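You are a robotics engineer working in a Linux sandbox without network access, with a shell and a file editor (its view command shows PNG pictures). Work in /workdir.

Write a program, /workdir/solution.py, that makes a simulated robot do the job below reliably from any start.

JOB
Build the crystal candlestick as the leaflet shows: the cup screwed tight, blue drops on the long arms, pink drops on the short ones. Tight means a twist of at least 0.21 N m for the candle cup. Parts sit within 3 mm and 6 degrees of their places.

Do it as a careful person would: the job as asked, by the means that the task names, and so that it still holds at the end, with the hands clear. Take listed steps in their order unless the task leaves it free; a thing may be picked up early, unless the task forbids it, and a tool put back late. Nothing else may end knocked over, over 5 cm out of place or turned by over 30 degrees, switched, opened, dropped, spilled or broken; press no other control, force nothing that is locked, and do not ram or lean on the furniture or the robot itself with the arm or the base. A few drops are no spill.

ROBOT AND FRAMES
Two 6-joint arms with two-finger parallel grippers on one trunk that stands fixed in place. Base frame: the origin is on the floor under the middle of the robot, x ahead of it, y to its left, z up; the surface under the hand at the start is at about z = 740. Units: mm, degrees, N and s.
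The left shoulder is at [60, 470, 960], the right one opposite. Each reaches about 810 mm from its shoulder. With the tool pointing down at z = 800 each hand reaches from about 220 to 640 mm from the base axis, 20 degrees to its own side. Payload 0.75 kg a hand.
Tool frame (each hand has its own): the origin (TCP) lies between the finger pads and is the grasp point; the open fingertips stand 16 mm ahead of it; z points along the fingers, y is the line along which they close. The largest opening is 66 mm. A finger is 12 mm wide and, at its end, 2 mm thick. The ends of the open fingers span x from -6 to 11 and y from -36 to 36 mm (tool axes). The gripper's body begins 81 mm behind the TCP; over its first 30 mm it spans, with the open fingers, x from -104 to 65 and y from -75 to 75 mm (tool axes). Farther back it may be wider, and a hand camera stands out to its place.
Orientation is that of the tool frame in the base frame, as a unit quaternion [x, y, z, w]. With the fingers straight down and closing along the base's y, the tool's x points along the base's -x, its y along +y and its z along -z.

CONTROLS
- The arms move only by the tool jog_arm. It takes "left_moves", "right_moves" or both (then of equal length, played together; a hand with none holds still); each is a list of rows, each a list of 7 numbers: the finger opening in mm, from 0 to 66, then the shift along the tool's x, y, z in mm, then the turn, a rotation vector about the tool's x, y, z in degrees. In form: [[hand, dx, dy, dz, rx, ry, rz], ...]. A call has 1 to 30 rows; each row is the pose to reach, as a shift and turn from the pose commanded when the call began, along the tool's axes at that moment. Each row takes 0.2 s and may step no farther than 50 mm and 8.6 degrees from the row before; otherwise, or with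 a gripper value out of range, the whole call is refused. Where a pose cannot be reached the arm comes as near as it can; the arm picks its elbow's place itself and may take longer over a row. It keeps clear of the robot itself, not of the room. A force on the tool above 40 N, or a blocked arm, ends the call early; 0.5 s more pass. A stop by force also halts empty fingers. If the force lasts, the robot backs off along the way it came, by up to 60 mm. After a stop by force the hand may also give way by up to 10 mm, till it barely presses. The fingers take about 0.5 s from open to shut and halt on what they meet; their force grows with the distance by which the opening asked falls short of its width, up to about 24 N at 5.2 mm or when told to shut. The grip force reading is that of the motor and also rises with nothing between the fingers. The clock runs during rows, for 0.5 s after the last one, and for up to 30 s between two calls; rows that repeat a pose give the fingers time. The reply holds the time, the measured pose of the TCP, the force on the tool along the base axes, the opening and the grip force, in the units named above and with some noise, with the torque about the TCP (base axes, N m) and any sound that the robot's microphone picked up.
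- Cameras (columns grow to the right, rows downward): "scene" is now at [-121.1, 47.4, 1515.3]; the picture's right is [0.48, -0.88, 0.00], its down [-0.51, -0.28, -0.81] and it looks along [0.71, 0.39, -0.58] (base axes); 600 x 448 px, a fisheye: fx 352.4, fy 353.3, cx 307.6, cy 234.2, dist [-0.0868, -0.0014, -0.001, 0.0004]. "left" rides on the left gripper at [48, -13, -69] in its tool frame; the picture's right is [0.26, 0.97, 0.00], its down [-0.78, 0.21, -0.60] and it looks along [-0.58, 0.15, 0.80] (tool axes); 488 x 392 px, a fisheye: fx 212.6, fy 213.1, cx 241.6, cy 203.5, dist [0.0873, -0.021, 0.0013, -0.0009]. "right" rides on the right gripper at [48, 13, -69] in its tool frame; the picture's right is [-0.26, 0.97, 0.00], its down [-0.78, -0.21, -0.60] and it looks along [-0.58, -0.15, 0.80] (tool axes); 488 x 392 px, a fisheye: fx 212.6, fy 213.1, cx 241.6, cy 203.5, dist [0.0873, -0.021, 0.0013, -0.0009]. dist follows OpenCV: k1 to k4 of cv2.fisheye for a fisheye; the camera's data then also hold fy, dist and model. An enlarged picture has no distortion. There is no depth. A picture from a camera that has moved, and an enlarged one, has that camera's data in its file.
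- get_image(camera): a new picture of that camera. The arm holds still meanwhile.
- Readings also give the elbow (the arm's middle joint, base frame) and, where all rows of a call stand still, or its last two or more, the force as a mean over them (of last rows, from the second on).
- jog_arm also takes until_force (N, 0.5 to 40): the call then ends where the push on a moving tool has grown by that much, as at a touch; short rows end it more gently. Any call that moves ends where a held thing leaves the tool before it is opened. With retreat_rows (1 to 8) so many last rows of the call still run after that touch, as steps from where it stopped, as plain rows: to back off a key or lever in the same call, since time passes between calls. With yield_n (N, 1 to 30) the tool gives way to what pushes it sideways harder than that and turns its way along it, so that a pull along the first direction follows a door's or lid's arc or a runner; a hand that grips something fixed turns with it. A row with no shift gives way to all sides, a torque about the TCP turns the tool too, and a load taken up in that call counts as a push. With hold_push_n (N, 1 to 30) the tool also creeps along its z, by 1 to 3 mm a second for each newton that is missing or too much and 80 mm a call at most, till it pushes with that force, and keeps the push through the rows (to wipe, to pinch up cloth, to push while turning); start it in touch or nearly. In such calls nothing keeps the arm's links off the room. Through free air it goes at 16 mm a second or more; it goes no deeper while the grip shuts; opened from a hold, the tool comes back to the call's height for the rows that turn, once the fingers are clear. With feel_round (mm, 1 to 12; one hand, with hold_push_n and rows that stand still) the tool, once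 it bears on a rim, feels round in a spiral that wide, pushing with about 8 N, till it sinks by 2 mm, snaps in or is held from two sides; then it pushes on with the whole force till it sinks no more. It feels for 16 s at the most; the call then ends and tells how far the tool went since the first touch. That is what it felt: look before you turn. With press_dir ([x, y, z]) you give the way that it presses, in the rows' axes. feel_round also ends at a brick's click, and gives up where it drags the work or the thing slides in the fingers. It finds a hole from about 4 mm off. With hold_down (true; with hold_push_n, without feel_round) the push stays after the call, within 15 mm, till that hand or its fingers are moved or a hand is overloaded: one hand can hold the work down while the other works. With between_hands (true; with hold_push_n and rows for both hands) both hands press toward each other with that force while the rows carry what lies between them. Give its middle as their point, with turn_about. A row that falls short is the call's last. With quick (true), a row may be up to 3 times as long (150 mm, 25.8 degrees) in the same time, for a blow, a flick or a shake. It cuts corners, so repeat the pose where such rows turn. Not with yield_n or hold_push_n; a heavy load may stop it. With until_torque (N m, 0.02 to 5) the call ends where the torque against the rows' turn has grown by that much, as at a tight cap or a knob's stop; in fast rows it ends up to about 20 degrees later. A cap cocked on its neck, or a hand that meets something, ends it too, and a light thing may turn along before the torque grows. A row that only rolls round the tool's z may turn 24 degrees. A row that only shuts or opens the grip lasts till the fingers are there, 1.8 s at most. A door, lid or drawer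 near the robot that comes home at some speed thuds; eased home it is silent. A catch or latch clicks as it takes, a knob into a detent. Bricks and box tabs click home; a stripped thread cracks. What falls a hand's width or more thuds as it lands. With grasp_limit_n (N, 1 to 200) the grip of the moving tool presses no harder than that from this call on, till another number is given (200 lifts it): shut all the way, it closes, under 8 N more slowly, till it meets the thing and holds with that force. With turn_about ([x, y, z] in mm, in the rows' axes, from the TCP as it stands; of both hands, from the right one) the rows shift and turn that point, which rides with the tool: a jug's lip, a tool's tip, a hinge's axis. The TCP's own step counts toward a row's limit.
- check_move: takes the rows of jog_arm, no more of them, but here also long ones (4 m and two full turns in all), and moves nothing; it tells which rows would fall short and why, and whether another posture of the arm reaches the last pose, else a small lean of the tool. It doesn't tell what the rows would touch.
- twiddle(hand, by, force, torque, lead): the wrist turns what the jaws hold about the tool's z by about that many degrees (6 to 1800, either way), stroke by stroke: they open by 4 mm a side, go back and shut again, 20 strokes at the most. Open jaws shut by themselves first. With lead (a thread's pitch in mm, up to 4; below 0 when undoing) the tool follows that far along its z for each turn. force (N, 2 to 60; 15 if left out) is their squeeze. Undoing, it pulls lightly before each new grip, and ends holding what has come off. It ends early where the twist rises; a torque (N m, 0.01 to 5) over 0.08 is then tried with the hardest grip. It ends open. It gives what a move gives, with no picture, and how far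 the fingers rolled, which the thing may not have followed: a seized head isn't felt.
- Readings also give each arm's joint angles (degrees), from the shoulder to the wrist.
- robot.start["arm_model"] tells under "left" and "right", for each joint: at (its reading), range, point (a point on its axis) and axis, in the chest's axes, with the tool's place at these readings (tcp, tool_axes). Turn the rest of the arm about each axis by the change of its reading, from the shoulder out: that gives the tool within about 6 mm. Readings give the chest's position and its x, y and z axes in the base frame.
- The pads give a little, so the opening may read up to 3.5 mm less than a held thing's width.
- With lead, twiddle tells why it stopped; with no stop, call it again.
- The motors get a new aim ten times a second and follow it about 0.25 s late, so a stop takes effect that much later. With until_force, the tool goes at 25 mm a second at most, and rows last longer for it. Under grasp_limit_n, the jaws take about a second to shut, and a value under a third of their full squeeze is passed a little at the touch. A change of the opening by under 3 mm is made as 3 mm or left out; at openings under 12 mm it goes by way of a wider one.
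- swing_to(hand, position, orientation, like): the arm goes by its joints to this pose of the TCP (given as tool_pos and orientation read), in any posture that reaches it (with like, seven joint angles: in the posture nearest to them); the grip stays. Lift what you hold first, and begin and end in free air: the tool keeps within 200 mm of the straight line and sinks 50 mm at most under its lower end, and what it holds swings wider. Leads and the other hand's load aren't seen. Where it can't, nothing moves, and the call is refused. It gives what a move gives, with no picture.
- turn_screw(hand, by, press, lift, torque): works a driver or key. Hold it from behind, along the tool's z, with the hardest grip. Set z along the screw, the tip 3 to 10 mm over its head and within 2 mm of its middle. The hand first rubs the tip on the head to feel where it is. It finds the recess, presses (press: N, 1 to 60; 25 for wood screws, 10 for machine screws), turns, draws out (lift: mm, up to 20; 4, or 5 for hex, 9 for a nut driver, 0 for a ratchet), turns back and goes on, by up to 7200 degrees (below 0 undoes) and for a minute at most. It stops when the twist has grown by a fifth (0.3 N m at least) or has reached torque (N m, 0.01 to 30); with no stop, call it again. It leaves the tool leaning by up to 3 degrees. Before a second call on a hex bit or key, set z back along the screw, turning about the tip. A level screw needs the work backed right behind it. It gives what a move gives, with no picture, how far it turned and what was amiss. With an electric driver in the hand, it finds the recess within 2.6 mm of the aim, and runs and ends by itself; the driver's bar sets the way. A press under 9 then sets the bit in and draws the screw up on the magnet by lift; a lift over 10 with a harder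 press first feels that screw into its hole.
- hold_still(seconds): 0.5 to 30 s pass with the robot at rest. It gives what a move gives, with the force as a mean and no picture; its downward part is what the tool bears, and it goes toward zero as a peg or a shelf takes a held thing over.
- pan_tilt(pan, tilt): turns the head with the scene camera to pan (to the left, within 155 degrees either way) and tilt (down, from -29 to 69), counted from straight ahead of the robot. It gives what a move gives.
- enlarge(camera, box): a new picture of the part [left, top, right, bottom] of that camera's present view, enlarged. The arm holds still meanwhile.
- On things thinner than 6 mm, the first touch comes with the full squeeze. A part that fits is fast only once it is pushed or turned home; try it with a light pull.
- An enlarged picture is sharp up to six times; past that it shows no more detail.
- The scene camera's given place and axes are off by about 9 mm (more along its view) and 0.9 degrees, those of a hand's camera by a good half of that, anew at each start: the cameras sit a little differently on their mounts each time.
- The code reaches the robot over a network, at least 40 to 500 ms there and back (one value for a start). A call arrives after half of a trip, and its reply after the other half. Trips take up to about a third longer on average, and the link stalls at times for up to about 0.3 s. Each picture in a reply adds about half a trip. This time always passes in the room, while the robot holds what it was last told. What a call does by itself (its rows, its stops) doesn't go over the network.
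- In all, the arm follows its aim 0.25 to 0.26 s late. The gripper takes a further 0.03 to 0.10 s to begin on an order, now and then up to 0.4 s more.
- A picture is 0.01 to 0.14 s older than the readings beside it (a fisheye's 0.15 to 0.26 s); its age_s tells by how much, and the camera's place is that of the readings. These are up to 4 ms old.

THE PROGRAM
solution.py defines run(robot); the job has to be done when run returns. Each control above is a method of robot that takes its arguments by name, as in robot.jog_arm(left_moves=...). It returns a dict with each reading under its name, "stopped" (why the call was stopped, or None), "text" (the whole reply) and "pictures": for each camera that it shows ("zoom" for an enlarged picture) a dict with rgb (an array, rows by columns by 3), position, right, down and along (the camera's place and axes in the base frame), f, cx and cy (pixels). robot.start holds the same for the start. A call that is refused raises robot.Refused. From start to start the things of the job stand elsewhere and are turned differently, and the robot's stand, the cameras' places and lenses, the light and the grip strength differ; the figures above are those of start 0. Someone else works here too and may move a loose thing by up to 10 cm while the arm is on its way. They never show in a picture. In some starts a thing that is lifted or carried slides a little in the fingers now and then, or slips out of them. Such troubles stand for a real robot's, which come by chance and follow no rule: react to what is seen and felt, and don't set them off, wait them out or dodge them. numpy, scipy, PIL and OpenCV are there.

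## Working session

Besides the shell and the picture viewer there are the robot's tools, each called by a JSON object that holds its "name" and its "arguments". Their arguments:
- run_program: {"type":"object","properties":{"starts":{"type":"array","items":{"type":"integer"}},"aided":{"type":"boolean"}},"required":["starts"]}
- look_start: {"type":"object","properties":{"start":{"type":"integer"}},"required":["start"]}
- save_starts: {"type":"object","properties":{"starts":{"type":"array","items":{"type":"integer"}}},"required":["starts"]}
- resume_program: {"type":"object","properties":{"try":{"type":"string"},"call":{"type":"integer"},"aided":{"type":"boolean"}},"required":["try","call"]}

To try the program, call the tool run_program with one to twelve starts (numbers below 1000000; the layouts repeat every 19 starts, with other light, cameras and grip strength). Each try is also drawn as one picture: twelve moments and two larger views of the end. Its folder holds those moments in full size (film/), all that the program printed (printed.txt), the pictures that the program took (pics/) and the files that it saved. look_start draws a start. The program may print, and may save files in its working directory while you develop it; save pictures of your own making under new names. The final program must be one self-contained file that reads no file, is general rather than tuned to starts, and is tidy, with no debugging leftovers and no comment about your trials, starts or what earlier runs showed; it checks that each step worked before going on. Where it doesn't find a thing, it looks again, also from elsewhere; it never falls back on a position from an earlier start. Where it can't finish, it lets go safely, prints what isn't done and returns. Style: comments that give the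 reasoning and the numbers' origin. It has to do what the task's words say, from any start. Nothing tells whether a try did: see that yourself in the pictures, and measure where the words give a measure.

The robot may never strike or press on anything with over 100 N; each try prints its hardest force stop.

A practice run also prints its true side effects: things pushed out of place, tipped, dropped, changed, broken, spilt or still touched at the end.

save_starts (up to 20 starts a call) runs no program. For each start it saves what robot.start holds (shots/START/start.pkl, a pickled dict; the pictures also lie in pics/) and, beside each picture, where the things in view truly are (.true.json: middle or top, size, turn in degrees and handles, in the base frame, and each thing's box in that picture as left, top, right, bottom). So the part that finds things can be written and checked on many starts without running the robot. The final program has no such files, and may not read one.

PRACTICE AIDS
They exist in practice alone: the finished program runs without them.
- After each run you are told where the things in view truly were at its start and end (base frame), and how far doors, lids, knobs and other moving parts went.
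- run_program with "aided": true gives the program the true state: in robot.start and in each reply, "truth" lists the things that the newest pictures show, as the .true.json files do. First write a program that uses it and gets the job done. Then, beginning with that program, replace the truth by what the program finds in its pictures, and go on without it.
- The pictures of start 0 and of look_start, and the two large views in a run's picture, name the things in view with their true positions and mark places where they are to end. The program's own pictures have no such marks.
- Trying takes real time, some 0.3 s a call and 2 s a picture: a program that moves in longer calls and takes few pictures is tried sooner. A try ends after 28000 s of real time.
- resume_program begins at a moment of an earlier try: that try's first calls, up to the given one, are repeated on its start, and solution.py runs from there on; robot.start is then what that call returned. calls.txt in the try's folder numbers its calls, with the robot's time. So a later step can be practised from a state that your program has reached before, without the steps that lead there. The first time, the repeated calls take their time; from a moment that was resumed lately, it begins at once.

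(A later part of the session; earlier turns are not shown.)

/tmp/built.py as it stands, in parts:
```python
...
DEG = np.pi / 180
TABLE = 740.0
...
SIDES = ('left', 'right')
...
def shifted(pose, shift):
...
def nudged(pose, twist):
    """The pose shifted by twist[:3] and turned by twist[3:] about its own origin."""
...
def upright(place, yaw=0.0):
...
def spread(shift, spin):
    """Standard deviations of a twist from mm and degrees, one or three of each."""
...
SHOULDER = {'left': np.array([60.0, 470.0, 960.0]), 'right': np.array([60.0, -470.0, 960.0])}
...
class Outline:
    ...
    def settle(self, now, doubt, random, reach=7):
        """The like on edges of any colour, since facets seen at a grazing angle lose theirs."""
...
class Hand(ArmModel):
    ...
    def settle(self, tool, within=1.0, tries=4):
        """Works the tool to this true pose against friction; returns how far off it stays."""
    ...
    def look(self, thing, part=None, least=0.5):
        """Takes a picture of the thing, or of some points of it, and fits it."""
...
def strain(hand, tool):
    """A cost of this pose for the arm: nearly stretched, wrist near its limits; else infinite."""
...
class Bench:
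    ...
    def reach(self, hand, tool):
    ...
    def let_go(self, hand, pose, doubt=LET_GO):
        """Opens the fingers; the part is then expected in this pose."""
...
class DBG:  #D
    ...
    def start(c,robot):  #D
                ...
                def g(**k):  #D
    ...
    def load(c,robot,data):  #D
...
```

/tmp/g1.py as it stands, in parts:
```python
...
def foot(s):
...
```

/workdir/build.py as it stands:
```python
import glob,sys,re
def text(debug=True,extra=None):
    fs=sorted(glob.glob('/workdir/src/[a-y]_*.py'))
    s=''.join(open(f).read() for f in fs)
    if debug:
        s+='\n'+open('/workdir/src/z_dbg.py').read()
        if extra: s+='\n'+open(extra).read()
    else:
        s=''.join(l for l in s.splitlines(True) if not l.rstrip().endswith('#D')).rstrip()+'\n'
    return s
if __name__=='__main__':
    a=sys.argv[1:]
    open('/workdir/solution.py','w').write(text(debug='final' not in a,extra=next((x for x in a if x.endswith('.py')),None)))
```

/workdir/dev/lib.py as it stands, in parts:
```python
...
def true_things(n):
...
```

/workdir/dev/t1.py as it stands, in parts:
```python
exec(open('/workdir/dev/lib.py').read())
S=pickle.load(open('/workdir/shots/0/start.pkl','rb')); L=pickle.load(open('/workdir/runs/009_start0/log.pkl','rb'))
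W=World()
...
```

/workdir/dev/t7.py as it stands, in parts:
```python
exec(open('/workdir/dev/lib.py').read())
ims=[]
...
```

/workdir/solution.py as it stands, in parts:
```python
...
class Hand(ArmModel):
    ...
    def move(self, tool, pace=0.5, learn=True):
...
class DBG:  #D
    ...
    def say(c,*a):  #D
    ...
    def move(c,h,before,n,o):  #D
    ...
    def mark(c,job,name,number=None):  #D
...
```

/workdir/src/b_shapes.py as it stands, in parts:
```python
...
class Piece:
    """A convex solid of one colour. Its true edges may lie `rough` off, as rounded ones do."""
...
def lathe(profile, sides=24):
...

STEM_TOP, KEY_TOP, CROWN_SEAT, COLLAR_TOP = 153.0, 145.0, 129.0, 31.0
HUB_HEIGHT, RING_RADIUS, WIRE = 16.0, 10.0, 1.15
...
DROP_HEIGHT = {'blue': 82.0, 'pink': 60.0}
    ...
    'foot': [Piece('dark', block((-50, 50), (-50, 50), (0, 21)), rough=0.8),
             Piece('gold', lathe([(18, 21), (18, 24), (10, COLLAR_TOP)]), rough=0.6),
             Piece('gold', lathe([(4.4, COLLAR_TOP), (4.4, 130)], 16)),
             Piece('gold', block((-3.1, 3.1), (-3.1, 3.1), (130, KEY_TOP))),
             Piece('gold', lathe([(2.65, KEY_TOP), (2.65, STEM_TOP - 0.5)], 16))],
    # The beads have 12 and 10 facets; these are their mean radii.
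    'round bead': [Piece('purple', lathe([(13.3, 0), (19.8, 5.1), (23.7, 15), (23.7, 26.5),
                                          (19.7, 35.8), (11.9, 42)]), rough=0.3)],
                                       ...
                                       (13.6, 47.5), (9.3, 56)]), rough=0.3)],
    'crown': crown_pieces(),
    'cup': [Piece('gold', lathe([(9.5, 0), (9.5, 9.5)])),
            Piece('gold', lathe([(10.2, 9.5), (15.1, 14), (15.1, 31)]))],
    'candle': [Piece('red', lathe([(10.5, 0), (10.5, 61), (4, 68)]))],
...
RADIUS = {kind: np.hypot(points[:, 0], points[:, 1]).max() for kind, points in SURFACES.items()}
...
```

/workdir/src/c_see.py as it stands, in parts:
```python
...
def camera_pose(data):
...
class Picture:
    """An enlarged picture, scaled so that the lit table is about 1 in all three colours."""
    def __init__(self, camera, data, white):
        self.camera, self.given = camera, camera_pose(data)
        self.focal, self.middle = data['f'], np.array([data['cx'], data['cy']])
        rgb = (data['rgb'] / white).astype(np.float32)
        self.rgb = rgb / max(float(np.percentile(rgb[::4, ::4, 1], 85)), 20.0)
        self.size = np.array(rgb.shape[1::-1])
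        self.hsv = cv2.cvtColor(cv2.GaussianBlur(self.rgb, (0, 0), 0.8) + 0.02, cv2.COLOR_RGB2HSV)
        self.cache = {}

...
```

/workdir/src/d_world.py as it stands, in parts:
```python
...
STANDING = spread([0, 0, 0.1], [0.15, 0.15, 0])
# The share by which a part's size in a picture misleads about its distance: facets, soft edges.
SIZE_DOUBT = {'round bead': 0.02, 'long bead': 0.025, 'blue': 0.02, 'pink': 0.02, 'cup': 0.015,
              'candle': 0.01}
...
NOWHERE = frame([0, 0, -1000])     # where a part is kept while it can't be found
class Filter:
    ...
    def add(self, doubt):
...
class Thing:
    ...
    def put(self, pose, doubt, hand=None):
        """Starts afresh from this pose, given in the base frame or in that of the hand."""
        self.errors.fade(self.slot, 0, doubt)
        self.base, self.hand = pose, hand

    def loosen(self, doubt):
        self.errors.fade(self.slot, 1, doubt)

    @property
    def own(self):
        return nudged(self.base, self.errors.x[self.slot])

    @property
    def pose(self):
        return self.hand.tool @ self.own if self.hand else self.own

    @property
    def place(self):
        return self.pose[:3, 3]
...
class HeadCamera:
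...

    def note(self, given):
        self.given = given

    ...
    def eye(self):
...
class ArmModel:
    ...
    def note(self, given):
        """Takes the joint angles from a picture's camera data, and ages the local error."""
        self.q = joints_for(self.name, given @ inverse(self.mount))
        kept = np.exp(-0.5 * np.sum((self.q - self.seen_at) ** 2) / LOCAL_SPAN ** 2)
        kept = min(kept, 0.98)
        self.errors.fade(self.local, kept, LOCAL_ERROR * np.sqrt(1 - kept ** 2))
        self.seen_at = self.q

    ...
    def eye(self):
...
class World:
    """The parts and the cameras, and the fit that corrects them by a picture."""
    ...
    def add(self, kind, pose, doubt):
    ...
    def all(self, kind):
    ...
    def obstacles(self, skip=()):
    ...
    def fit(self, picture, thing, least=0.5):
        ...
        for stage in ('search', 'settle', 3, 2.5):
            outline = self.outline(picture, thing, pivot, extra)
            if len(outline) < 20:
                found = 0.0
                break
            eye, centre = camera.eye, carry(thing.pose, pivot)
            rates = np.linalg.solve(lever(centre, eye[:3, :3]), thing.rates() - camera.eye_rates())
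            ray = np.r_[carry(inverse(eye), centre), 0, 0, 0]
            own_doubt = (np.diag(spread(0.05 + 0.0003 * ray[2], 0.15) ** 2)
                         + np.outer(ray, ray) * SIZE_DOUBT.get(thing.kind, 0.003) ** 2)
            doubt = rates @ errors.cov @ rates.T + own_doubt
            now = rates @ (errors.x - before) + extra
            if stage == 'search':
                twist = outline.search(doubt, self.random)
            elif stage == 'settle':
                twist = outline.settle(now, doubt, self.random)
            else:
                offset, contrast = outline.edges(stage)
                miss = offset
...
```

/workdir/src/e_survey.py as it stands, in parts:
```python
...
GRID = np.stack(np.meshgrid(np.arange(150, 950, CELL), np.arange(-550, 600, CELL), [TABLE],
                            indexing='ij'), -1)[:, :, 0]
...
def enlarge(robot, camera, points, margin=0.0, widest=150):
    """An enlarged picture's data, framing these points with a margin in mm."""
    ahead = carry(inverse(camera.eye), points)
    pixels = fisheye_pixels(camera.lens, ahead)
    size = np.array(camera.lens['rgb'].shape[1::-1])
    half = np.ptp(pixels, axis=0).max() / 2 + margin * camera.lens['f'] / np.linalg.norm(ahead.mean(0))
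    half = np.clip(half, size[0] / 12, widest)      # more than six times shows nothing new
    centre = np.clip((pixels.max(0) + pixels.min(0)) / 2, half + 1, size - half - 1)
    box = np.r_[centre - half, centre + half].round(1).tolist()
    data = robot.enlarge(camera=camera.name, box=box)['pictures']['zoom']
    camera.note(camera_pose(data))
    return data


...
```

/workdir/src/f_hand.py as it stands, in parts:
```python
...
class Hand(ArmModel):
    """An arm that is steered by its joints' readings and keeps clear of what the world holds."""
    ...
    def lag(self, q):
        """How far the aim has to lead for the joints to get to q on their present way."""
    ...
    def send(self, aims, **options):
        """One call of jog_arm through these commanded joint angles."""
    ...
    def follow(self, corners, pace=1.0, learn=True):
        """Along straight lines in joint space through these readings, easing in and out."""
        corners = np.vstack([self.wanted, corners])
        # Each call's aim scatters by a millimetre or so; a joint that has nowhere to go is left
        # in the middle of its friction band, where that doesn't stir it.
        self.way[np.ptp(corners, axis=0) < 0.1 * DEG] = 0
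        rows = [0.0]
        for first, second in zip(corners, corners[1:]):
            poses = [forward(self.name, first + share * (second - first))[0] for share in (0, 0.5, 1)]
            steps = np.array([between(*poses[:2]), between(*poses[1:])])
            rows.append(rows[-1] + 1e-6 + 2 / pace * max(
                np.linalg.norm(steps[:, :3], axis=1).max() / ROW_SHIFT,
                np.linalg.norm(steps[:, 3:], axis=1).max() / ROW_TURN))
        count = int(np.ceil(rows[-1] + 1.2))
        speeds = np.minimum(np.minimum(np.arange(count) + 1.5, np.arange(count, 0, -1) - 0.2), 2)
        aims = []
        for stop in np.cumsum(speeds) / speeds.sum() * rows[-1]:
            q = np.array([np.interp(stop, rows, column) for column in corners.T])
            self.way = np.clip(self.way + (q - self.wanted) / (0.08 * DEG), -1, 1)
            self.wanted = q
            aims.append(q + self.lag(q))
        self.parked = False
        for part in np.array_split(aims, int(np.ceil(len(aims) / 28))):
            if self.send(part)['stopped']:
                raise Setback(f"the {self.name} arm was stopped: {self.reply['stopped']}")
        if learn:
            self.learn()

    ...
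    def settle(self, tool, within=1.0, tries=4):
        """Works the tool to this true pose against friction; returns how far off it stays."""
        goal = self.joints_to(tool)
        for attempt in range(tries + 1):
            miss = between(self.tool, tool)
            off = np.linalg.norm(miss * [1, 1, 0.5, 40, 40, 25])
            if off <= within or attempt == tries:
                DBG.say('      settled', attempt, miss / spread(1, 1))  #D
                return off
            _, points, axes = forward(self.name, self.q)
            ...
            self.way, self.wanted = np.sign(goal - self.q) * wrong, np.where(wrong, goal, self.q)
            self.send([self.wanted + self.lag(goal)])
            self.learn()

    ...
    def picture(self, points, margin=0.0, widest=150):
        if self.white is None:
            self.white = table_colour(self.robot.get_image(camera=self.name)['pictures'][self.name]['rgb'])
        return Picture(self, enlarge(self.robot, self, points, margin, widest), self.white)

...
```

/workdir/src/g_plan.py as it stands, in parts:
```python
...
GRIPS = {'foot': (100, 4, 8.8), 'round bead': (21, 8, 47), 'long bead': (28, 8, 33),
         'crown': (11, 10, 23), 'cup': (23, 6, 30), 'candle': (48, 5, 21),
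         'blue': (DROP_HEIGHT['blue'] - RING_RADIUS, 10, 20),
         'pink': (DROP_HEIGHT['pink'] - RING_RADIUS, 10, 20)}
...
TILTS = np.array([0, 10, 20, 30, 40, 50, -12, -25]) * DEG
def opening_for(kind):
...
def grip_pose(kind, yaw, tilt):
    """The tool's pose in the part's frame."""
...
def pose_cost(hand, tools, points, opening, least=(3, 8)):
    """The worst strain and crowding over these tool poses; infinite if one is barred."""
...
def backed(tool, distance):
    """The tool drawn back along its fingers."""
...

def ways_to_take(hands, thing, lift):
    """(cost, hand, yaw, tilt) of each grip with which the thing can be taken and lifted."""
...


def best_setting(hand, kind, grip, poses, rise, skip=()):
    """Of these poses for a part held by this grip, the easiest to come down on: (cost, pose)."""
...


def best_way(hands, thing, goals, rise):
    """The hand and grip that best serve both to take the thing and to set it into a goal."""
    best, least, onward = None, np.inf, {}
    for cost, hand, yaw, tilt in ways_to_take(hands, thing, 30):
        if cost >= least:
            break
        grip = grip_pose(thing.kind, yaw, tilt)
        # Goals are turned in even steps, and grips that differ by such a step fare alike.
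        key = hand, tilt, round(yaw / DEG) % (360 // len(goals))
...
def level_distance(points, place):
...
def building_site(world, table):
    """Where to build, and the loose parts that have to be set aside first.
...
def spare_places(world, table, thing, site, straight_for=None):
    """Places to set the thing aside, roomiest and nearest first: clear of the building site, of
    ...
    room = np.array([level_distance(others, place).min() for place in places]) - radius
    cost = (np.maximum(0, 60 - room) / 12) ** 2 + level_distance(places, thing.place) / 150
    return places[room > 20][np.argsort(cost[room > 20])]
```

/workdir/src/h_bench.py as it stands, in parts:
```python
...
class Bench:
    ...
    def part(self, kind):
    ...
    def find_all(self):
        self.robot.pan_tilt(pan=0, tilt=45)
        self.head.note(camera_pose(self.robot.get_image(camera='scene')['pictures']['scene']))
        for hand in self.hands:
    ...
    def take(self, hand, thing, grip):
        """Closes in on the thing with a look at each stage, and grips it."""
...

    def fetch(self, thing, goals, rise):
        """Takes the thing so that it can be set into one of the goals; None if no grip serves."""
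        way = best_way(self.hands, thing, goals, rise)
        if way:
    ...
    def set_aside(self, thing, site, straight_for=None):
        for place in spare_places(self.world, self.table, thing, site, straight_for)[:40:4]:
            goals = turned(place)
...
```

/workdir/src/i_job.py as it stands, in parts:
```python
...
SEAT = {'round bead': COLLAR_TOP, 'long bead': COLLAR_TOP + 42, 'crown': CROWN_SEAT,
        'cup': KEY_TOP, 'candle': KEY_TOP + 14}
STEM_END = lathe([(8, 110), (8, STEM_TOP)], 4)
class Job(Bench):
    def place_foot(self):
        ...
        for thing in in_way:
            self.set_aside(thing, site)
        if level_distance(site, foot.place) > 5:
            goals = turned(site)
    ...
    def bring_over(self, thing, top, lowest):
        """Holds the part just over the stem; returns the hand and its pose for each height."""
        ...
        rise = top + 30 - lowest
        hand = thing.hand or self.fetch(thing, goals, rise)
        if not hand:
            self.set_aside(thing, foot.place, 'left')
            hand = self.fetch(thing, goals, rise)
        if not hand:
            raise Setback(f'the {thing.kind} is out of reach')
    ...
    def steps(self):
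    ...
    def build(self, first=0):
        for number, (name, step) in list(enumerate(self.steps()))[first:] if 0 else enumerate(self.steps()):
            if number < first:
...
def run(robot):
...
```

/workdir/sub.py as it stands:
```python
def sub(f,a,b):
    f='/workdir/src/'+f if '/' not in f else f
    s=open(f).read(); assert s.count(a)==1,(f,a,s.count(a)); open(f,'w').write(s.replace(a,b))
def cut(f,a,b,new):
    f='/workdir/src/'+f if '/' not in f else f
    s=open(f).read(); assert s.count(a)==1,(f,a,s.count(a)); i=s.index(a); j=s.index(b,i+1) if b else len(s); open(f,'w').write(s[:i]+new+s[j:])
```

```bash
cd /workdir && python3 - <<'E'
from sub import *
sub('b_shapes.py',"Piece('gold', lathe([(10.2, 9.5), (15.1, 14), (15.1, 31)]))]","Piece('gold', lathe([(10, 9.5), (14.5, 14.5), (15.1, 31)]), rough=0.2)]")
cut('d_world.py',"    def note(self, given):\n        self.given","    @property\n    def eye(self):\n        return nudged(self.given","")
cut('d_world.py','''    def note(self, given):
        """Takes the joint''',"        kept = np.exp",'''    def age(self):
        """Before a picture: forgets the local error as far as the arm has moved since the last."""
''')
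sub('d_world.py','''            own_doubt = (np.diag(spread(0.05 + 0.0003 * ray[2], 0.15) ** 2)
                         + np.outer(ray, ray) * SIZE_DOUBT.get(thing.kind, 0.003) ** 2)
''','''            pixel = ray[2] / picture.focal / RADIUS.get(thing.kind, 20)
            own_doubt = (np.diag(spread(0.05 + 0.0003 * ray[2], 0.15) ** 2)
                         + np.outer(ray, ray) * (SIZE_DOUBT.get(thing.kind, 0.003) ** 2 + pixel ** 2))
''')
sub('e_survey.py','''    data = robot.enlarge(camera=camera.name, box=box)['pictures']['zoom']
    camera.note(camera_pose(data))
    return data
''','''    return robot.enlarge(camera=camera.name, box=box)['pictures']['zoom']
''')
sub('c_see.py',"self.camera, self.given = camera, camera_pose(data)","self.camera = camera")
sub('f_hand.py',"        return Picture(self, enlarge(","        self.age()\n        return Picture(self, enlarge(")
sub('f_hand.py',"        self.parked = False\n        for part in","        aims += aims[-1:] * 2       # time to come to rest, as pictures are a quarter second old\n        self.parked = False\n        for part in")
sub('f_hand.py',"self.send([self.wanted + self.lag(goal)])","self.send([self.wanted + self.lag(goal)] * 2)")
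sub('h_bench.py',"self.head.note(camera_pose(self.robot.get_image(camera='scene')['pictures']['scene']))","self.head.given = camera_pose(self.robot.get_image(camera='scene')['pictures']['scene'])")
cut('g_plan.py',"def ways_to_take","def best_setting",'''def ways_to_take(hands, thing):
    """Yields (cost, hand, yaw, tilt) of each grip with which the thing can be taken and lifted."""
    points = hands[0].world.obstacles([thing])
    yaws = (0, np.pi) if thing.kind in DROP_HEIGHT else np.arange(24) * 15 * DEG
    for tilt, hand, yaw in itertools.product(TILTS, hands, yaws):
        tool = thing.pose @ grip_pose(thing.kind, yaw, tilt)
        cost = pose_cost(hand, [tool, backed(tool, 50), shifted(tool, 30 * Z)], points,
                         opening_for(thing.kind))
        if np.isfinite(cost):
            yield cost + abs(tilt) + (tilt < 0) / 2, hand, yaw, tilt


def ease_of_taking(hands, thing):
    """The cost of the best grip, capped; the search ends at the first that is good enough."""
    least = 20.0
    for way in ways_to_take(hands, thing):
        least = min(least, way[0])
        if least < 2.5:
            return 2.5
    return least


''')
sub('g_plan.py',"in ways_to_take(hands, thing, 30):","in sorted(ways_to_take(hands, thing), key=lambda way: way[0]):")
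cut('g_plan.py',"    cost = (np.maximum(0, 60 - room) / 12)",None,'''    reach = np.minimum(*(level_distance(places, shoulder) for shoulder in SHOULDER.values()))
    cost = ((np.maximum(0, 60 - room) / 12) ** 2 + (np.maximum(0, reach - 520) / 50) ** 2
            + level_distance(places, thing.place) / 300 + 100 * (room < 20))
    # Of the best few places, prefer those where it doesn't bar the way to its neighbours.
    hands, tried, stood = list(world.arms.values()), [], (thing.base, thing.hand)
    while len(tried) < 8 and cost.min(initial=100) < 100:
        place, own = places[cost.argmin()], cost.min()
        cost[level_distance(places, place) < 45] = 100
        near = [other for other in world.things if other.kind in GRIPS and other is not thing
                and not other.done and level_distance(other.place, place) < 220]
        thing.base, thing.hand = NOWHERE, None
        own -= sum(ease_of_taking(hands, other) for other in near)
        thing.base = upright(place)
        tried.append((own + sum(ease_of_taking(hands, other) for other in near + [thing]), place))
    thing.base, thing.hand = stood
    return [place for _, place in sorted(tried, key=lambda pair: pair[0])]


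''')
sub('h_bench.py',"site, straight_for)[:40:4]:","site, straight_for):")
sub('i_job.py',"            self.set_aside(thing, site)\n        if level","            self.set_aside(thing, site)\n        if level")
sub('i_job.py',"for number, (name, step) in list(enumerate(self.steps()))[first:] if 0 else enumerate(self.steps()):","for number, (name, step) in enumerate(self.steps()):")
E
cat > dev/t6.py <<'E'
exec(open('/workdir/dev/lib.py').read())
S=pickle.load(open('/workdir/shots/0/start.pkl','rb'))
class R: start=S
def layout(n):
    W=World(); H=[Hand(R,W,s) for s in SIDES]; W.arms=dict(zip(SIDES,H))
    TT=true_things(n)
    for k,T in TT: W.add(k,T,STANDING)
    back=max(T[0,3] for k,T in TT)+45; x,y=GRID[...,0],GRID[...,1]; table=(x>back-440)&(x>220)&(x<back)&(y>-400)&(y<480)
    slope=(x>=back)&(x<back+170)&(abs(y)<440); W.clutter=(GRID+(10+1.6*(x-back))[...,None]*Z)[::3,::4][slope[::3,::4]]
    return W,H,table
if __name__=='__main__':
  for n in range(19):
    W,H,table=layout(n); t0=time.time()
    print(n,end=' foot %s '%W.all('foot')[0].place[:2]); site,way=building_site(W,table); o='     '
    for t in way:
        p=spare_places(W,table,t,site); o+=' %s->%s'%(t.kind,p[0][:2] if p else 'NONE')
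        if p: t.put(upright(p[0]),STANDING)
    W.all('foot')[0].put(upright(site),STANDING)
    for t in W.things:
        if t.kind in GRIPS and t.kind not in DROP_HEIGHT:
            w=sorted(ways_to_take(H,t),key=lambda w:w[0]); o+=' %s:'%t.kind[:5]+('%s%.0f/%.1f'%(w[0][1].name[0],w[0][3]/DEG,w[0][0]) if w else 'NONE')
    print(o,'%.1fs'%(time.time()-t0))
E
python3 dev/t6.py
```

```text
0 foot [538. -27.] site [340.  50. 740.] cost 10.6 left 504.8 right 590.6 ['candle', 'cup']
      candle->[480. 155.] cup->[345. 245.] foot:l0/0.0 round:l30/1.7 long :r0/0.0 crown:l0/1.0 candl:l0/0.0 cup:l0/0.1 3.4s
1 foot [500. -65.] site [320.  35. 740.] cost 10.6 left 506.8 right 568.0 ['candle', 'cup']
      candle->[375. 200.] cup->[ 285. -250.] foot:l0/0.0 round:l0/0.3 long :r20/2.0 crown:l0/1.0 candl:l0/0.0 cup:r0/0.7 3.5s
2 foot [331.  77.] site [305. 140. 740.] cost 8.4 left 411.0 right 657.4 ['cup']
      cup->[465. 230.] foot:l0/0.0 round:l-25/1.9 long :l0/0.1 crown:l0/1.1 candl:l30/0.7 cup:l0/0.2 5.3s
3 foot [469.  10.] site [305. 125. 740.] cost 3.9 left 423.1 right 643.5 []
      foot:l0/0.0 round:r40/2.9 long :r0/0.0 crown:l0/1.0 candl:r0/0.0 cup:r30/1.0 3.2s
4 foot [350.   0.] site [310.  35. 740.] cost 1.8 left 501.7 right 563.5 []
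      foot:l0/0.0 round:l0/0.2 long :l0/0.0 crown:l10/1.6 candl:l40/1.4 cup:l30/0.7 2.7s
5 foot [550.  22.] site [310. 115. 740.] cost 11.8 left 434.2 right 636.2 ['round bead', 'cup']
      round bead->[315. 245.] cup->[ 465. -145.] foot:l0/0.0 round:l0/0.2 long :r30/0.7 crown:l0/1.0 candl:r0/0.0 cup:r0/0.1 4.6s
6 foot [444.  65.] site [305.  45. 740.] cost 7.9 left 490.6 right 570.3 ['cup']
      cup->[285. 260.] foot:l0/0.0 round:l0/0.1 long :r-12/0.9 crown:l0/2.2 candl:l20/0.4 cup:l-12/0.8 3.9s
7 foot [554.  59.] site [450. 110. 740.] cost 23.3 left 530.8 right 698.9 ['candle', 'cup']
      candle->[270. 125.] cup->[ 300. -100.] foot:l0/0.0 round:l0/0.4 long :r0/0.0 crown:l0/1.0 candl:l0/0.0 cup:r0/0.1 4.4s
8 foot [399.  54.] site [345.  55. 740.] cost 1.8 left 503.4 right 597.4 []
      foot:l0/0.0 round:l0/0.0 long :l20/0.6 crown:l0/1.0 candl:l30/0.6 cup:r0/0.1 2.4s
9 foot [525.  -2.] site [320. 125. 740.] cost 8.4 left 432.0 right 649.3 ['round bead']
      round bead->[375. 245.] foot:l0/0.0 round:l0/0.0 long :NONE crown:l0/1.0 candl:r0/0.0 cup:l10/0.2 3.4s
10 foot [544.  20.] site [440.  80. 740.] cost 7.9 left 544.5 right 668.5 []
      foot:l0/0.0 round:l0/0.0 long :l0/0.0 crown:l0/1.0 candl:r10/0.2 cup:r0/0.1 3.7s
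11 foot [403.  22.] site [340.  55. 740.] cost 5.9 left 500.6 right 595.0 ['candle']
      candle->[390. 230.] foot:l0/0.0 round:l0/0.1 long :r0/0.4 crown:l0/1.3 candl:l0/0.0 cup:l20/0.5 2.9s
12 foot [568. 108.] site [305. 105. 740.] cost 11.5 left 439.6 right 625.0 ['round bead', 'cup']
      round bead->[330. 230.] cup->[450. 215.] foot:l0/0.0 round:l0/0.0 long :r20/1.0 crown:l0/1.0 candl:l20/0.4 cup:l0/0.0 3.5s
13 foot [581. 199.] site [315. 115. 740.] cost 17.3 left 437.1 right 638.2 ['long bead', 'cup']
      long bead->[375. 335.] cup->[270. -70.] foot:l0/0.0 round:l0/0.0 long :l0/0.2 crown:l0/1.7 candl:l0/0.0 cup:r0/0.6 4.3s
14 foot [521.  27.] site [345.  55. 740.] cost 6.4 left 503.4 right 597.4 ['round bead']
      round bead->[390. -70.] foot:l0/0.0 round:r0/0.0 long :r0/0.0 crown:l0/1.0 candl:r0/0.0 cup:r20/1.8 3.8s
15 foot [531.  -1.] site [360.  60. 740.] cost 10.7 left 508.0 right 609.0 ['candle', 'cup']
      candle->[345. 245.] cup->[375. 335.] foot:l0/0.0 round:l0/0.4 long :l0/0.0 crown:l0/1.1 candl:l0/0.1 cup:l0/0.2 3.4s
16 foot [389.  34.] site [389.  34. 740.] cost 1.8 left 546.2 right 601.9 []
      foot:l0/0.0 round:l30/0.9 long :r10/0.2 crown:l0/1.4 candl:r10/0.2 cup:l0/0.0 2.3s
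17 foot [456.  48.] site [345.  55. 740.] cost 2.1 left 503.4 right 597.4 []
      foot:l0/0.0 round:r0/0.1 long :r0/0.0 crown:l0/1.0 candl:r0/0.7 cup:r40/2.7 2.9s
18 foot [493.   2.] site [305.  20. 740.] cost 2.6 left 512.4 right 547.8 []
      foot:l0/0.0 round:r40/5.2 long :r0/0.0 crown:l0/1.0 candl:l0/0.0 cup:l30/0.8 2.5s
```

```bash
cd /workdir && python3 build.py && cat > lg.sh <<'E'
#!/bin/bash
# lg.sh RUN [from-pattern] : short log
f=$(ls -d /workdir/runs/$1* | head -1)/log.txt
if [ -n "$2" ]; then sed -n "/$2/,/${3:-ZZZZ}/p" $f; else cat $f; fi | sed -e 's/ col [0-9.]*//' -e 's/  */ /g' -e 's/found //' -e 's/ n[0-9][0-9]* / /' | cut -c1-${W:-150}
E
chmod +x lg.sh
```

```text
(no output)
```

{"name": "run_program", "arguments": {"starts": [8], "aided": true}}

```text
start 8: the program ran to its end; ended at 276 s after 150 calls; force stops 0; side effects: none; picture: runs/013_start8/film.png
truly, at the start (base frame, mm): candlestick foot middle [399.0, 54.0, 817.0], turned 1.0 degrees; round stem bead middle [397.0, 224.0, 761.0], turned -103.0 degrees; long stem bead middle [527.0, 25.0, 768.0], turned -26.0 degrees; hook crown middle [562.0, 246.0, 748.0], turned 82.0 degrees; candle middle [611.0, 93.0, 775.0], turned 73.0 degrees; long prism drop middle [503.0, -92.0, 789.0], turned -2.0 degrees; long prism drop middle [549.0, -93.0, 789.0], turned -2.0 degrees; long prism drop middle [595.0, -95.0, 789.0], turned -2.0 degrees; long prism drop middle [641.0, -97.0, 789.0], turned -2.0 degrees; short prism drop middle [309.0, -233.0, 778.0], turned -17.0 degrees; short prism drop middle [353.0, -246.0, 778.0], turned -17.0 degrees; short prism drop middle [397.0, -260.0, 778.0], turned -17.0 degrees; short prism drop middle [441.0, -273.0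, 778.0], turned -17.0 degrees; candle cup middle [324.0, -145.0, 755.0], turned 102.0 degrees; drop holder middle [375.0, -253.0, 753.0], turned -107.0 degrees; drop holder middle [572.0, -94.0, 753.0], turned -92.0 degrees
truly, at the end (base frame, mm): candlestick foot middle [344.0, 59.0, 817.0], turned -15.0 degrees; round stem bead middle [344.0, 59.0, 793.0], turned -180.0 degrees; long stem bead middle [344.0, 59.0, 842.0], turned -47.0 degrees; hook crown middle [344.0, 59.0, 878.0], turned 75.0 degrees; candle middle [611.0, 93.0, 775.0], turned 73.0 degrees; long prism drop middle [503.0, -92.0, 789.0], turned -2.0 degrees; long prism drop middle [549.0, -93.0, 789.0], turned -2.0 degrees; long prism drop middle [595.0, -95.0, 789.0], turned -2.0 degrees; long prism drop middle [641.0, -97.0, 789.0], turned -2.0 degrees; short prism drop middle [309.0, -233.0, 778.0], turned -17.0 degrees; short prism drop middle [353.0, -246.0, 778.0], turned -17.0 degrees; short prism drop middle [397.0, -260.0, 778.0], turned -17.0 degrees; short prism drop middle [441.0, -273.0, 778.0], turned -17.0 degrees; candle cup middle [324.0, -145.0, 755.0], turned 102.0 degrees; drop holder middle [572.0, -94.0, 753.0], turned -92.0 degrees; drop holder middle [375.0, -253.0, 753.0], turned -107.0 degrees
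```

```bash
cd /workdir && cat runs/013_start8/printed.txt; ./lg.sh 013 'put on the round'; grep -c REJ runs/013_start8/log.txt; awk '/mah/{for(i=1;i<NF;i++) if($i=="mah" && $(i+1)>10) print}' runs/013_start8/log.txt | head -8 | cut -c1-120
```

```text
== call 72 t 134 MARK put on the round bead 2
== call 72 t 134 take round bead left tilt 20.0
 fit#39 left round bead 0.99 mah 2.1 [-0.8 -1.3 5.4 -0. -0.2 0.2] err [1.6 0. 0.1] yaw 15 tilt 0/0
 fit#40 left round bead 0.95 mah 1.6 [ 0.5 -0.5 2.5 -0. -0.4 0.2] err [1.8 0.2 0.1] yaw 15 tilt 0/0
 fit#41 left round bead 0.95 mah 4.5 [-0.5 0.5 0.6 0. 0.2 -0.2] err [1.4 0.4 0.1] yaw 15 tilt 0/0
 settled 0 [-0.8 -0.3 1.8 -0.2 0. 0.3]
 width 45.2
== call 80 t 152 bring round bead
 fit#42 left round bead 0.97 mah 2.1 [ 0.7 -0. 1. -1.1 -0.6 -0.7] err [ 2.2 -2.4 -0. ] yaw 15 tilt 1/1
 fit#43 left foot 0.75 mah 1.0 [-1.2 -0. -0.8 0.2 -0.2 -0.1] err [ 0.9 -1.1 -0.5] yaw -0 tilt 0/0
 fit#44 left foot 0.70 mah 2.6 [-0.1 1.2 -1.4 0. -0. -0. ] err [ 0.8 -1. -0.5] yaw -0 tilt 0/0
 fit#45 left foot 0.81 mah 5.2 [ 0.1 0.7 -1.5 -0. 0.1 -0.1] err [ 0.6 -0.6 -0.5] yaw -0 tilt 0/0
 fit#46 left round bead 0.96 mah 0.5 [ 0.1 -0.1 1.2 -0.3 -0.2 0.1] err [ 2.4 -2.3 -0.9] yaw 15 tilt 0/2
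 fit#47 left foot 0.94 mah 3.2 [ 0.3 -0.8 2. -0.1 0.1 0.1] err [ 0.7 -0.7 -0.5] yaw -0 tilt 0/0
 settled 3 [ 0.3 -0.4 0.1 -0.1 -0. 0.2]
== call 92 t 172 MARK over round bead None
 down to 147.0 is at [ 0. -0.3 147.5] [0.7, -1.5, 4.5]
 down to 137.0 is at [ 0.7 -1.5 139.1] [2.0, -3.7, 4.0]
 down to 48.0 is at [ 0.9 -1.8 50.3] [1.4, -2.9, 3.2]
 fit#48 left foot 0.95 mah 1.5 [ 0.3 -1.1 1. 0.1 0. -0. ] err [ 0.8 -0.7 -0.5] yaw -0 tilt 0/0
 fit#49 left round bead 1.00 mah 2.7 [ 0.2 -4.7 6.4 -0. -0.2 -0. ] err [ 1.6 -0.7 -1.1] yaw 15 tilt 0/0
== call 99 t 185 MARK put on the long bead 3
== call 99 t 185 take long bead left tilt 20.0
 fit#50 left long bead 0.90 mah 0.5 [-1.7 -1. 1.7 0.1 -0.1 0.1] err [ 1.6 -0.9 -0. ] yaw 18 tilt 0/0
 fit#51 left long bead 0.84 mah 1.9 [-0.2 0.3 0.7 -0. 0.2 0. ] err [ 1.5 -1. -0. ] yaw 19 tilt 0/0
 fit#52 left long bead 0.80 mah 15.8 [-0.3 -1.7 5.2 0.2 -0.7 0.5] err [ 2.6 -1.8 -0. ] yaw 18 tilt 0/0
 settled 2 [ 0.7 0.2 -1.4 0.3 -0.2 -1.2]
 width 32.8
== call 109 t 205 bring long bead
 fit#53 left long bead 0.96 mah 3.5 [ 0.1 1.6 -2.3 -0.8 -0.1 -0.1] err [ 3.4 -1.7 -0.1] yaw 17 tilt 0/1
 fit#54 left foot 0.88 mah 0.2 [ 0.2 -0.4 0. 0. 0. -0.1] err [ 1.1 -0.1 -0.5] yaw -0 tilt 0/0
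 fit#55 left foot 0.78 mah 2.2 [-0.1 0.9 -1.2 0. 0.1 -0. ] err [ 1. -0.1 -0.5] yaw 0 tilt 0/0
 fit#56 left foot 0.84 mah 4.7 [-0.6 0.9 -1.4 -0. -0. 0. ] err [ 0.7 -0. -0.5] yaw 0 tilt 0/0
 fit#57 left long bead 0.93 mah 0.8 [ 0. 0. -1.7 -0.5 0. 0.1] err [ 2.9 -2.2 -0.6] yaw 17 tilt 0/1
 fit#58 left foot 0.98 mah 3.9 [ 0.6 -1.1 2.2 -0.1 0. 0.1] err [ 0.8 -0. -0.5] yaw 0 tilt 0/0
 settled 0 [-0.5 -0.2 0.6 0.1 -0.3 -0.2]
== call 118 t 217 MARK over long bead None
 down to 147.0 is at [ 0.4 0. 145.9] [1.7, -0.6, 3.3]
 down to 137.0 is at [ 0.6 -0.9 137.1] [1.3, -2.8, 3.8]
 down to 70.0 is at [ 1. -2.4 73.4] [0.4, -0.2, 10.5]
 fit#59 left foot 0.92 mah 3.1 [-0.3 -1. 1.5 0. 0. 0. ] err [ 0.8 -0.2 -0.5] yaw 0 tilt 0/0
 fit#60 left long bead 0.97 mah 0.5 [-0.2 -1.6 2.2 0. -0.1 -0. ] err [ 0.7 -0.1 -1. ] yaw 16 tilt 0/0
== call 125 t 231 MARK put on the crown 4
== call 125 t 231 take crown left tilt 0.0
 fit#61 left crown 0.84 mah 0.6 [-1.2 1.3 0.8 -0.1 -0. 0. ] err [ 1.8 0.4 -0.1] yaw 0 tilt 0/0
 fit#62 left crown 0.81 mah 1.8 [-0.2 0.5 -0.5 0. -0.1 0.1] err [ 1.8 0.3 -0.1] yaw 0 tilt 0/0
 fit#63 left crown 0.85 mah 0.5 [ 0. 0.2 -0.5 -0. 0. 0. ] err [ 1.7 0.3 -0.1] yaw 0 tilt 0/0
 settled 0 [ 0.6 -0.3 0.1 -0. -0. -0. ]
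 width 21.8
== call 133 t 248 bring crown
 fit#64 left crown 0.95 mah 0.6 [ 0.3 -0.1 -0.9 0.1 -0. 0. ] err [ 2.4 -0.4 0.8] yaw 1 tilt 1/1
 fit#65 left foot 0.88 mah 1.0 [-0.2 0.4 0.5 0.2 -0.1 -0.1] err [ 2.1 -0.2 -0.5] yaw 0 tilt 0/0
 fit#66 left foot 0.74 mah 0.6 [-0.1 0.1 -0.1 0.1 0. 0. ] err [ 2.2 -0.3 -0.5] yaw 0 tilt 0/0
 fit#67 left foot 0.72 mah 0.5 [-0. 0. -0.3 0.1 -0. 0. ] err [ 2.3 -0.3 -0.5] yaw 0 tilt 0/0
 fit#68 left crown 0.93 mah 0.2 [-0. 0. -0.3 0. 0. -0. ] err [ 2.2 -0.1 0. ] yaw 0 tilt 1/1
 fit#69 left foot 0.98 mah 1.0 [ 0.2 0. 0.8 -0.1 -0. 0. ] err [ 2.4 -0.2 -0.5] yaw -0 tilt 0/0
 settled 1 [-0.3 -0.5 0.5 -0. 0. -0.1]
== call 143 t 264 MARK over crown None
 down to 147.0 is at [ -0.3 0.6 146.9] [1.0, -1.7, 2.6]
 down to 137.0 is at [ -0.5 0.2 136.6] [1.4, -1.8, 3.2]
 down to 126.0 is at [ 0. -0.8 130.5] [-2.4, 5.0, 7.3]
 fit#70 left foot 1.00 mah 0.9 [-0. -0.5 0.3 0.1 -0. 0. ] err [ 2.4 -0.2 -0.5] yaw -0 tilt 0/0
 fit#71 left crown 0.86 mah 0.7 [ 0.4 -0.2 -0.7 -0.4 -0.2 -0. ] err [ 2.2 -0.1 -0.9] yaw -0 tilt 0/0
== call 150 t 274 MARK end 5
0
   fit#13 left candle n125 found 0.87 col 1.00 mah 24.8  [-2.8  0.8  5.5 -0.5 -0.6  0.1]  err [5.1 2.8 0.6] yaw 24 tilt 
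   fit#20 right candle n66 found 0.86 col 0.92 mah 20.1  [ 5.8 -1.   3.7 -0.4  0.2  0.4]  err [2.5 0.3 0.6] yaw 22 tilt 
   fit#52 left long bead n223 found 0.80 col 0.82 mah 15.8  [-0.3 -1.7  5.2  0.2 -0.7  0.5]  err [ 2.6 -1.8 -0. ] yaw 18
```

```bash
cd /workdir/runs/013_start8 && python3 ../../mont.py /tmp/a.png 4 380 f040.jpg f042.jpg f045.jpg f049.jpg f052.jpg f053.jpg f066.jpg f071.jpg
```

```text
(no output)
```

View /tmp/a.png

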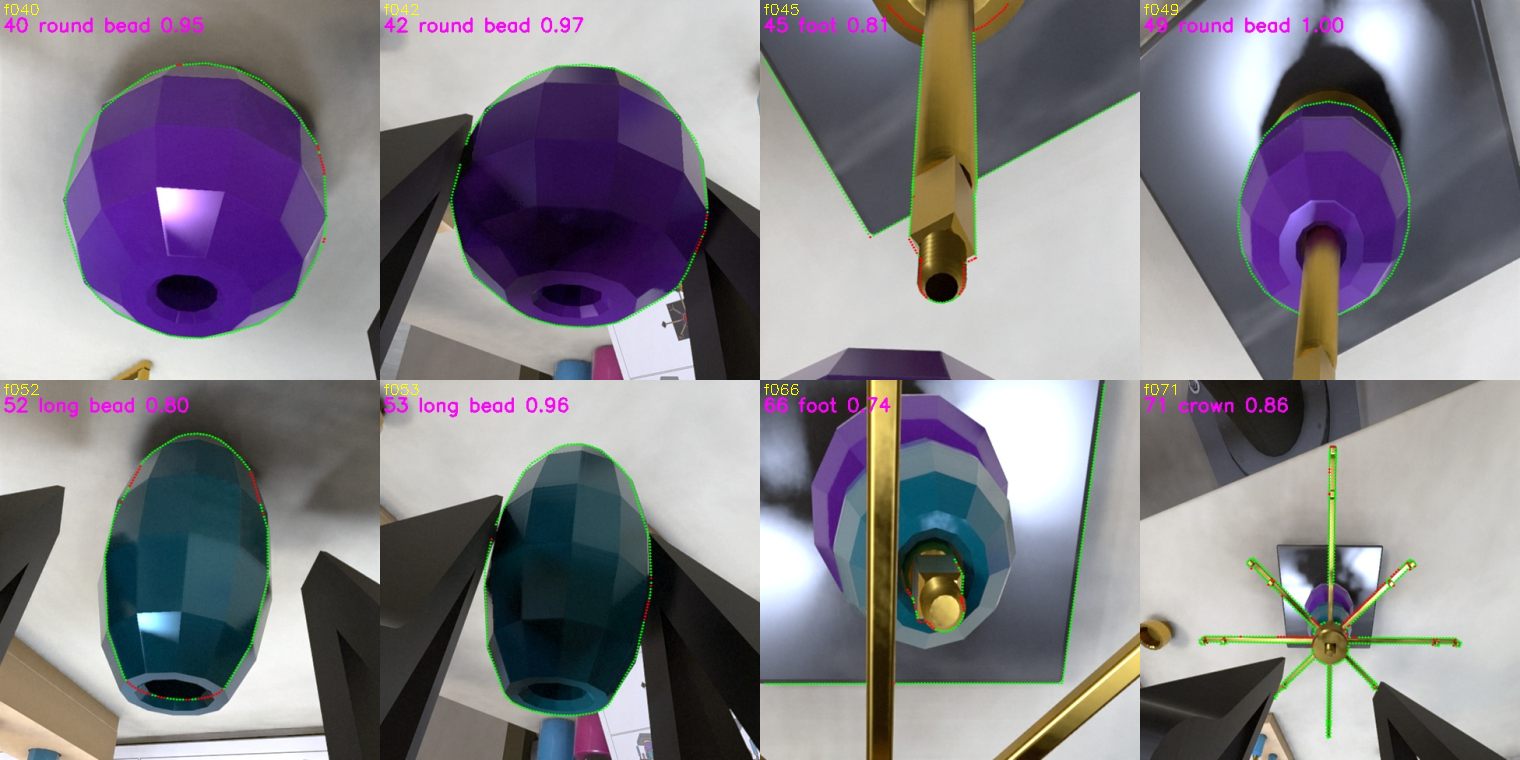

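```bash
cd /workdir && python3 - <<'E'
from sub import *
sub('b_shapes.py',"153.0, 145.0, 129.0, 31.0","153.0, 145.0, 130.0, 32.0")
sub('b_shapes.py',"lathe([(18, 21), (18, 24), (10, COLLAR_TOP)])","lathe([(20, 21), (20, 24), (10, COLLAR_TOP)])")
sub('b_shapes.py',"lathe([(2.65, KEY_TOP), (2.65, STEM_TOP - 0.5)], 16)","lathe([(3, KEY_TOP), (3, STEM_TOP - 1), (2.2, STEM_TOP)], 16)")
cut('b_shapes.py',"    'round bead': [Piece('purple'","    'crown': crown","""    'round bead': [Piece('purple', lathe([(10.9, 0), (19.6, 6), (23.7, 15), (23.7, 27),
                                          (19.6, 36), (10.9, 42)]), rough=0.3)],
    'long bead': [Piece('teal', lathe([(8.9, 0), (13.8, 8.5), (16.7, 21), (16.7, 35),
                                       (13.8, 47.5), (8.9, 56)]), rough=0.3)],
""")
sub('d_world.py',"'round bead': 0.02, 'long bead': 0.025","'round bead': 0.03, 'long bead': 0.035")
sub('g_plan.py',"def best_way(hands, thing, goals, rise):","def best_way(hands, thing, goals, rise, straight=False):")
sub('g_plan.py',"        grip = grip_pose(thing.kind, yaw, tilt)\n        # Goals","        if straight and tilt:\n            continue\n        grip = grip_pose(thing.kind, yaw, tilt)\n        # Goals")
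sub('h_bench.py',"def fetch(self, thing, goals, rise):","def fetch(self, thing, goals, rise, straight=False):")
sub('h_bench.py',"best_way(self.hands, thing, goals, rise)","best_way(self.hands, thing, goals, rise, straight)")
sub('i_job.py',"hand = thing.hand or self.fetch(thing, goals, rise)\n","straight = thing.kind == 'cup'      # the wrist can screw only about the fingers' own axis\n        hand = thing.hand or self.fetch(thing, goals, rise, straight)\n")
sub('i_job.py',"            hand = self.fetch(thing, goals, rise)\n","            hand = self.fetch(thing, goals, rise, straight)\n")
sub('i_job.py',"'cup': KEY_TOP, 'candle': KEY_TOP + 14}","'cup': CROWN_SEAT + HUB_HEIGHT, 'candle': CROWN_SEAT + HUB_HEIGHT + 14}")
E
cat > resume.py <<'E'
# resume.py RUN CALL [body.py] : solution.py that loads a checkpoint; body gets `job`, `robot`, `number`
import sys,glob,zlib,base64,build,textwrap
d=glob.glob('/workdir/runs/%s*'%sys.argv[1])[0]
data=base64.b64encode(zlib.compress(open('%s/ck%s.pkl'%(d,sys.argv[2]),'rb').read())).decode()
body=open(sys.argv[3]).read() if len(sys.argv)>3 else 'job.build(number)\n'
open('/workdir/solution.py','w').write(build.text()+'\ndef run(robot):\n    robot=DBG.start(robot); job,number=DBG.load(robot,%r)\n'%data+textwrap.indent(body,'    '))
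print(d.split('/')[-1])
E
cat > dev/x_cup.py <<'E'
cup=job.part('cup'); foot=job.part('foot')
hand,tool=job.bring_over(cup,STEM_TOP,SEAT['cup'])
DBG.mark(job,'over cup')
def tr():
    robot.get_image(camera='scene'); return [(u['name'],u['centre'],u['yaw'],u['tilt']) for u in DBG.truth if u['name'] in('candle cup','candlestick foot')]
for h in (151,146):
    hand.move(tool(h),.15,learn=False); DBG.say('down',h,cup.place-foot.place,hand.reply['left_contact_force'],tr())
DBG.mark(job,'cup on')
for k in range(4):
    r=hand.take(robot.twiddle(hand=hand.name,by=720,force=20,torque=0.3,lead=1)); DBG.say(r['text'][:900]); DBG.say(hand.tool[:3,3]-foot.place,hand.q/DEG,tr())
E
python3 resume.py 013 150 dev/x_cup.py
```

```text
013_start8
```

{"name": "resume_program", "arguments": {"try": "013_start8", "call": 150, "aided": true}}

```text
start 8: the program crashed; ended at 276 s after 0 calls; force stops 0; side effects: none; picture: runs/014_start8/film.png
truly, at the start (base frame, mm): candlestick foot middle [399.0, 54.0, 817.0], turned 1.0 degrees; round stem bead middle [397.0, 224.0, 761.0], turned -103.0 degrees; long stem bead middle [527.0, 25.0, 768.0], turned -26.0 degrees; hook crown middle [562.0, 246.0, 748.0], turned 82.0 degrees; candle middle [611.0, 93.0, 775.0], turned 73.0 degrees; long prism drop middle [503.0, -92.0, 789.0], turned -2.0 degrees; long prism drop middle [549.0, -93.0, 789.0], turned -2.0 degrees; long prism drop middle [595.0, -95.0, 789.0], turned -2.0 degrees; long prism drop middle [641.0, -97.0, 789.0], turned -2.0 degrees; short prism drop middle [309.0, -233.0, 778.0], turned -17.0 degrees; short prism drop middle [353.0, -246.0, 778.0], turned -17.0 degrees; short prism drop middle [397.0, -260.0, 778.0], turned -17.0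 degrees; short prism drop middle [441.0, -273.0, 778.0], turned -17.0 degrees; candle cup middle [324.0, -145.0, 755.0], turned 102.0 degrees; drop holder middle [375.0, -253.0, 753.0], turned -107.0 degrees; drop holder middle [572.0, -94.0, 753.0], turned -92.0 degrees
truly, at the end (base frame, mm): candlestick foot middle [344.0, 59.0, 817.0], turned -15.0 degrees; round stem bead middle [344.0, 59.0, 793.0], turned -180.0 degrees; long stem bead middle [344.0, 59.0, 842.0], turned -47.0 degrees; hook crown middle [344.0, 59.0, 878.0], turned 75.0 degrees; candle middle [611.0, 93.0, 775.0], turned 73.0 degrees; long prism drop middle [503.0, -92.0, 789.0], turned -2.0 degrees; long prism drop middle [549.0, -93.0, 789.0], turned -2.0 degrees; short prism drop middle [309.0, -233.0, 778.0], turned -17.0 degrees; short prism drop middle [353.0, -246.0, 778.0], turned -17.0 degrees; short prism drop middle [397.0, -260.0, 778.0], turned -17.0 degrees; short prism drop middle [441.0, -273.0, 778.0], turned -17.0 degrees; candle cup middle [324.0, -145.0, 755.0], turned 102.0 degrees; drop holder middle [572.0, -94.0, 753.0], turned -92.0 degrees; drop holder middle [375.0, -253.0, 753.0], turned -107.0 degrees
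Traceback (most recent call last):
  File "solution.py", line 1638, in run
    hand,tool=job.bring_over(cup,STEM_TOP,SEAT['cup'])
              ~~~~~~~~~~~~~~^^^^^^^^^^^^^^^^^^^^^^^^^^
  File "solution.py", line 1489, in bring_over
    self.set_aside(thing, foot.place, 'left')
    ~~~~~~~~~~~~~~^^^^^^^^^^^^^^^^^^^^^^^^^^^
  File "solution.py", line 1456, in set_aside
    raise Setback(f'no place to set the {thing.kind} aside')
<run_path>.Setback: no place to set the cup aside
```

```bash
cd /workdir && python3 - <<'E'
from sub import *
sub('i_job.py',"straight = thing.kind == 'cup'      # the wrist can screw only about the fingers' own axis","straight = False")
E
cat > dev/x_cup.py <<'E'
cup=job.part('cup'); foot=job.part('foot')
hand,tool=job.bring_over(cup,STEM_TOP,SEAT['cup'])
DBG.mark(job,'over cup')
def tr():
    robot.get_image(camera='scene'); return [(u['name'],u['centre'],u['yaw'],u['tilt']) for u in DBG.truth if u['name'] in('candle cup','candlestick foot')]
for h in (151,146):
    hand.move(tool(h),.15,learn=False); DBG.say('down',h,cup.place-foot.place,hand.reply[hand.name+'_contact_force'],tr(),hand.reply['text'][-200:])
hand.move(tool(cup.place[2]-TABLE),.15,learn=False)
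job.let_go(hand,cup.pose,spread(1,2)); DBG.say(tr())
hand.move(backed(hand.tool,60)); hand.look(foot); hand.look(cup); DBG.say(tr(),cup.place-foot.place)
DBG.mark(job,'cup on')
hand=job.hands[0]; g=min((upright(cup.place,a*30*DEG)@grip_pose('cup',0,0) for a in range(12)),key=lambda t:strain(hand,t))
hand.grip=50; job.reach(hand,backed(g,50)); hand.look(job.part('crown')); hand.look(cup); g[:3,3]=cup.place+29*Z; hand.move(g); hand.settle(g)
DBG.mark(job,'at cup')
for k in range(4):
    r=hand.take(robot.twiddle(hand=hand.name,by=720,force=20,torque=0.3,lead=1)); DBG.say(r['text'][:900]); DBG.say(hand.tool[:3,3]-foot.place,hand.q/DEG,tr())
E
python3 resume.py 013 150 dev/x_cup.py
```

```text
013_start8
```

{"name": "resume_program", "arguments": {"try": "013_start8", "call": 150, "aided": true}}

```text
start 8: the program ran to its end; ended at 626 s after 50 calls; force stops 0; side effects: lustre crown is still touched; picture: runs/015_start8/film.png
truly, at the start (base frame, mm): candlestick foot middle [399.0, 54.0, 817.0], turned 1.0 degrees; round stem bead middle [397.0, 224.0, 761.0], turned -103.0 degrees; long stem bead middle [527.0, 25.0, 768.0], turned -26.0 degrees; hook crown middle [562.0, 246.0, 748.0], turned 82.0 degrees; candle middle [611.0, 93.0, 775.0], turned 73.0 degrees; long prism drop middle [503.0, -92.0, 789.0], turned -2.0 degrees; long prism drop middle [549.0, -93.0, 789.0], turned -2.0 degrees; long prism drop middle [595.0, -95.0, 789.0], turned -2.0 degrees; long prism drop middle [641.0, -97.0, 789.0], turned -2.0 degrees; short prism drop middle [309.0, -233.0, 778.0], turned -17.0 degrees; short prism drop middle [353.0, -246.0, 778.0], turned -17.0 degrees; short prism drop middle [397.0, -260.0, 778.0], turned -17.0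 degrees; short prism drop middle [441.0, -273.0, 778.0], turned -17.0 degrees; candle cup middle [324.0, -145.0, 755.0], turned 102.0 degrees; drop holder middle [375.0, -253.0, 753.0], turned -107.0 degrees; drop holder middle [572.0, -94.0, 753.0], turned -92.0 degrees
truly, at the end (base frame, mm): candlestick foot middle [358.0, 56.0, 817.0], turned -57.0 degrees; round stem bead middle [358.0, 56.0, 793.0], turned 137.0 degrees; long stem bead middle [358.0, 56.0, 842.0], turned -88.0 degrees; hook crown middle [358.0, 56.0, 878.0], turned 31.0 degrees; long prism drop middle [503.0, -92.0, 789.0], turned -2.0 degrees; long prism drop middle [549.0, -93.0, 789.0], turned -2.0 degrees; long prism drop middle [595.0, -95.0, 789.0], turned -2.0 degrees; long prism drop middle [641.0, -97.0, 789.0], turned -2.0 degrees; short prism drop middle [309.0, -233.0, 778.0], turned -17.0 degrees; short prism drop middle [353.0, -246.0, 778.0], turned -17.0 degrees; short prism drop middle [397.0, -260.0, 778.0], turned -17.0 degrees; short prism drop middle [441.0, -273.0, 778.0], turned -17.0 degrees; candle cup middle [358.0, 56.0, 904.0], turned 2.0 degrees; drop holder middle [572.0, -94.0, 753.0], turned -92.0 degrees; drop holder middle [375.0, -253.0, 753.0], turned -107.0 degrees
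```

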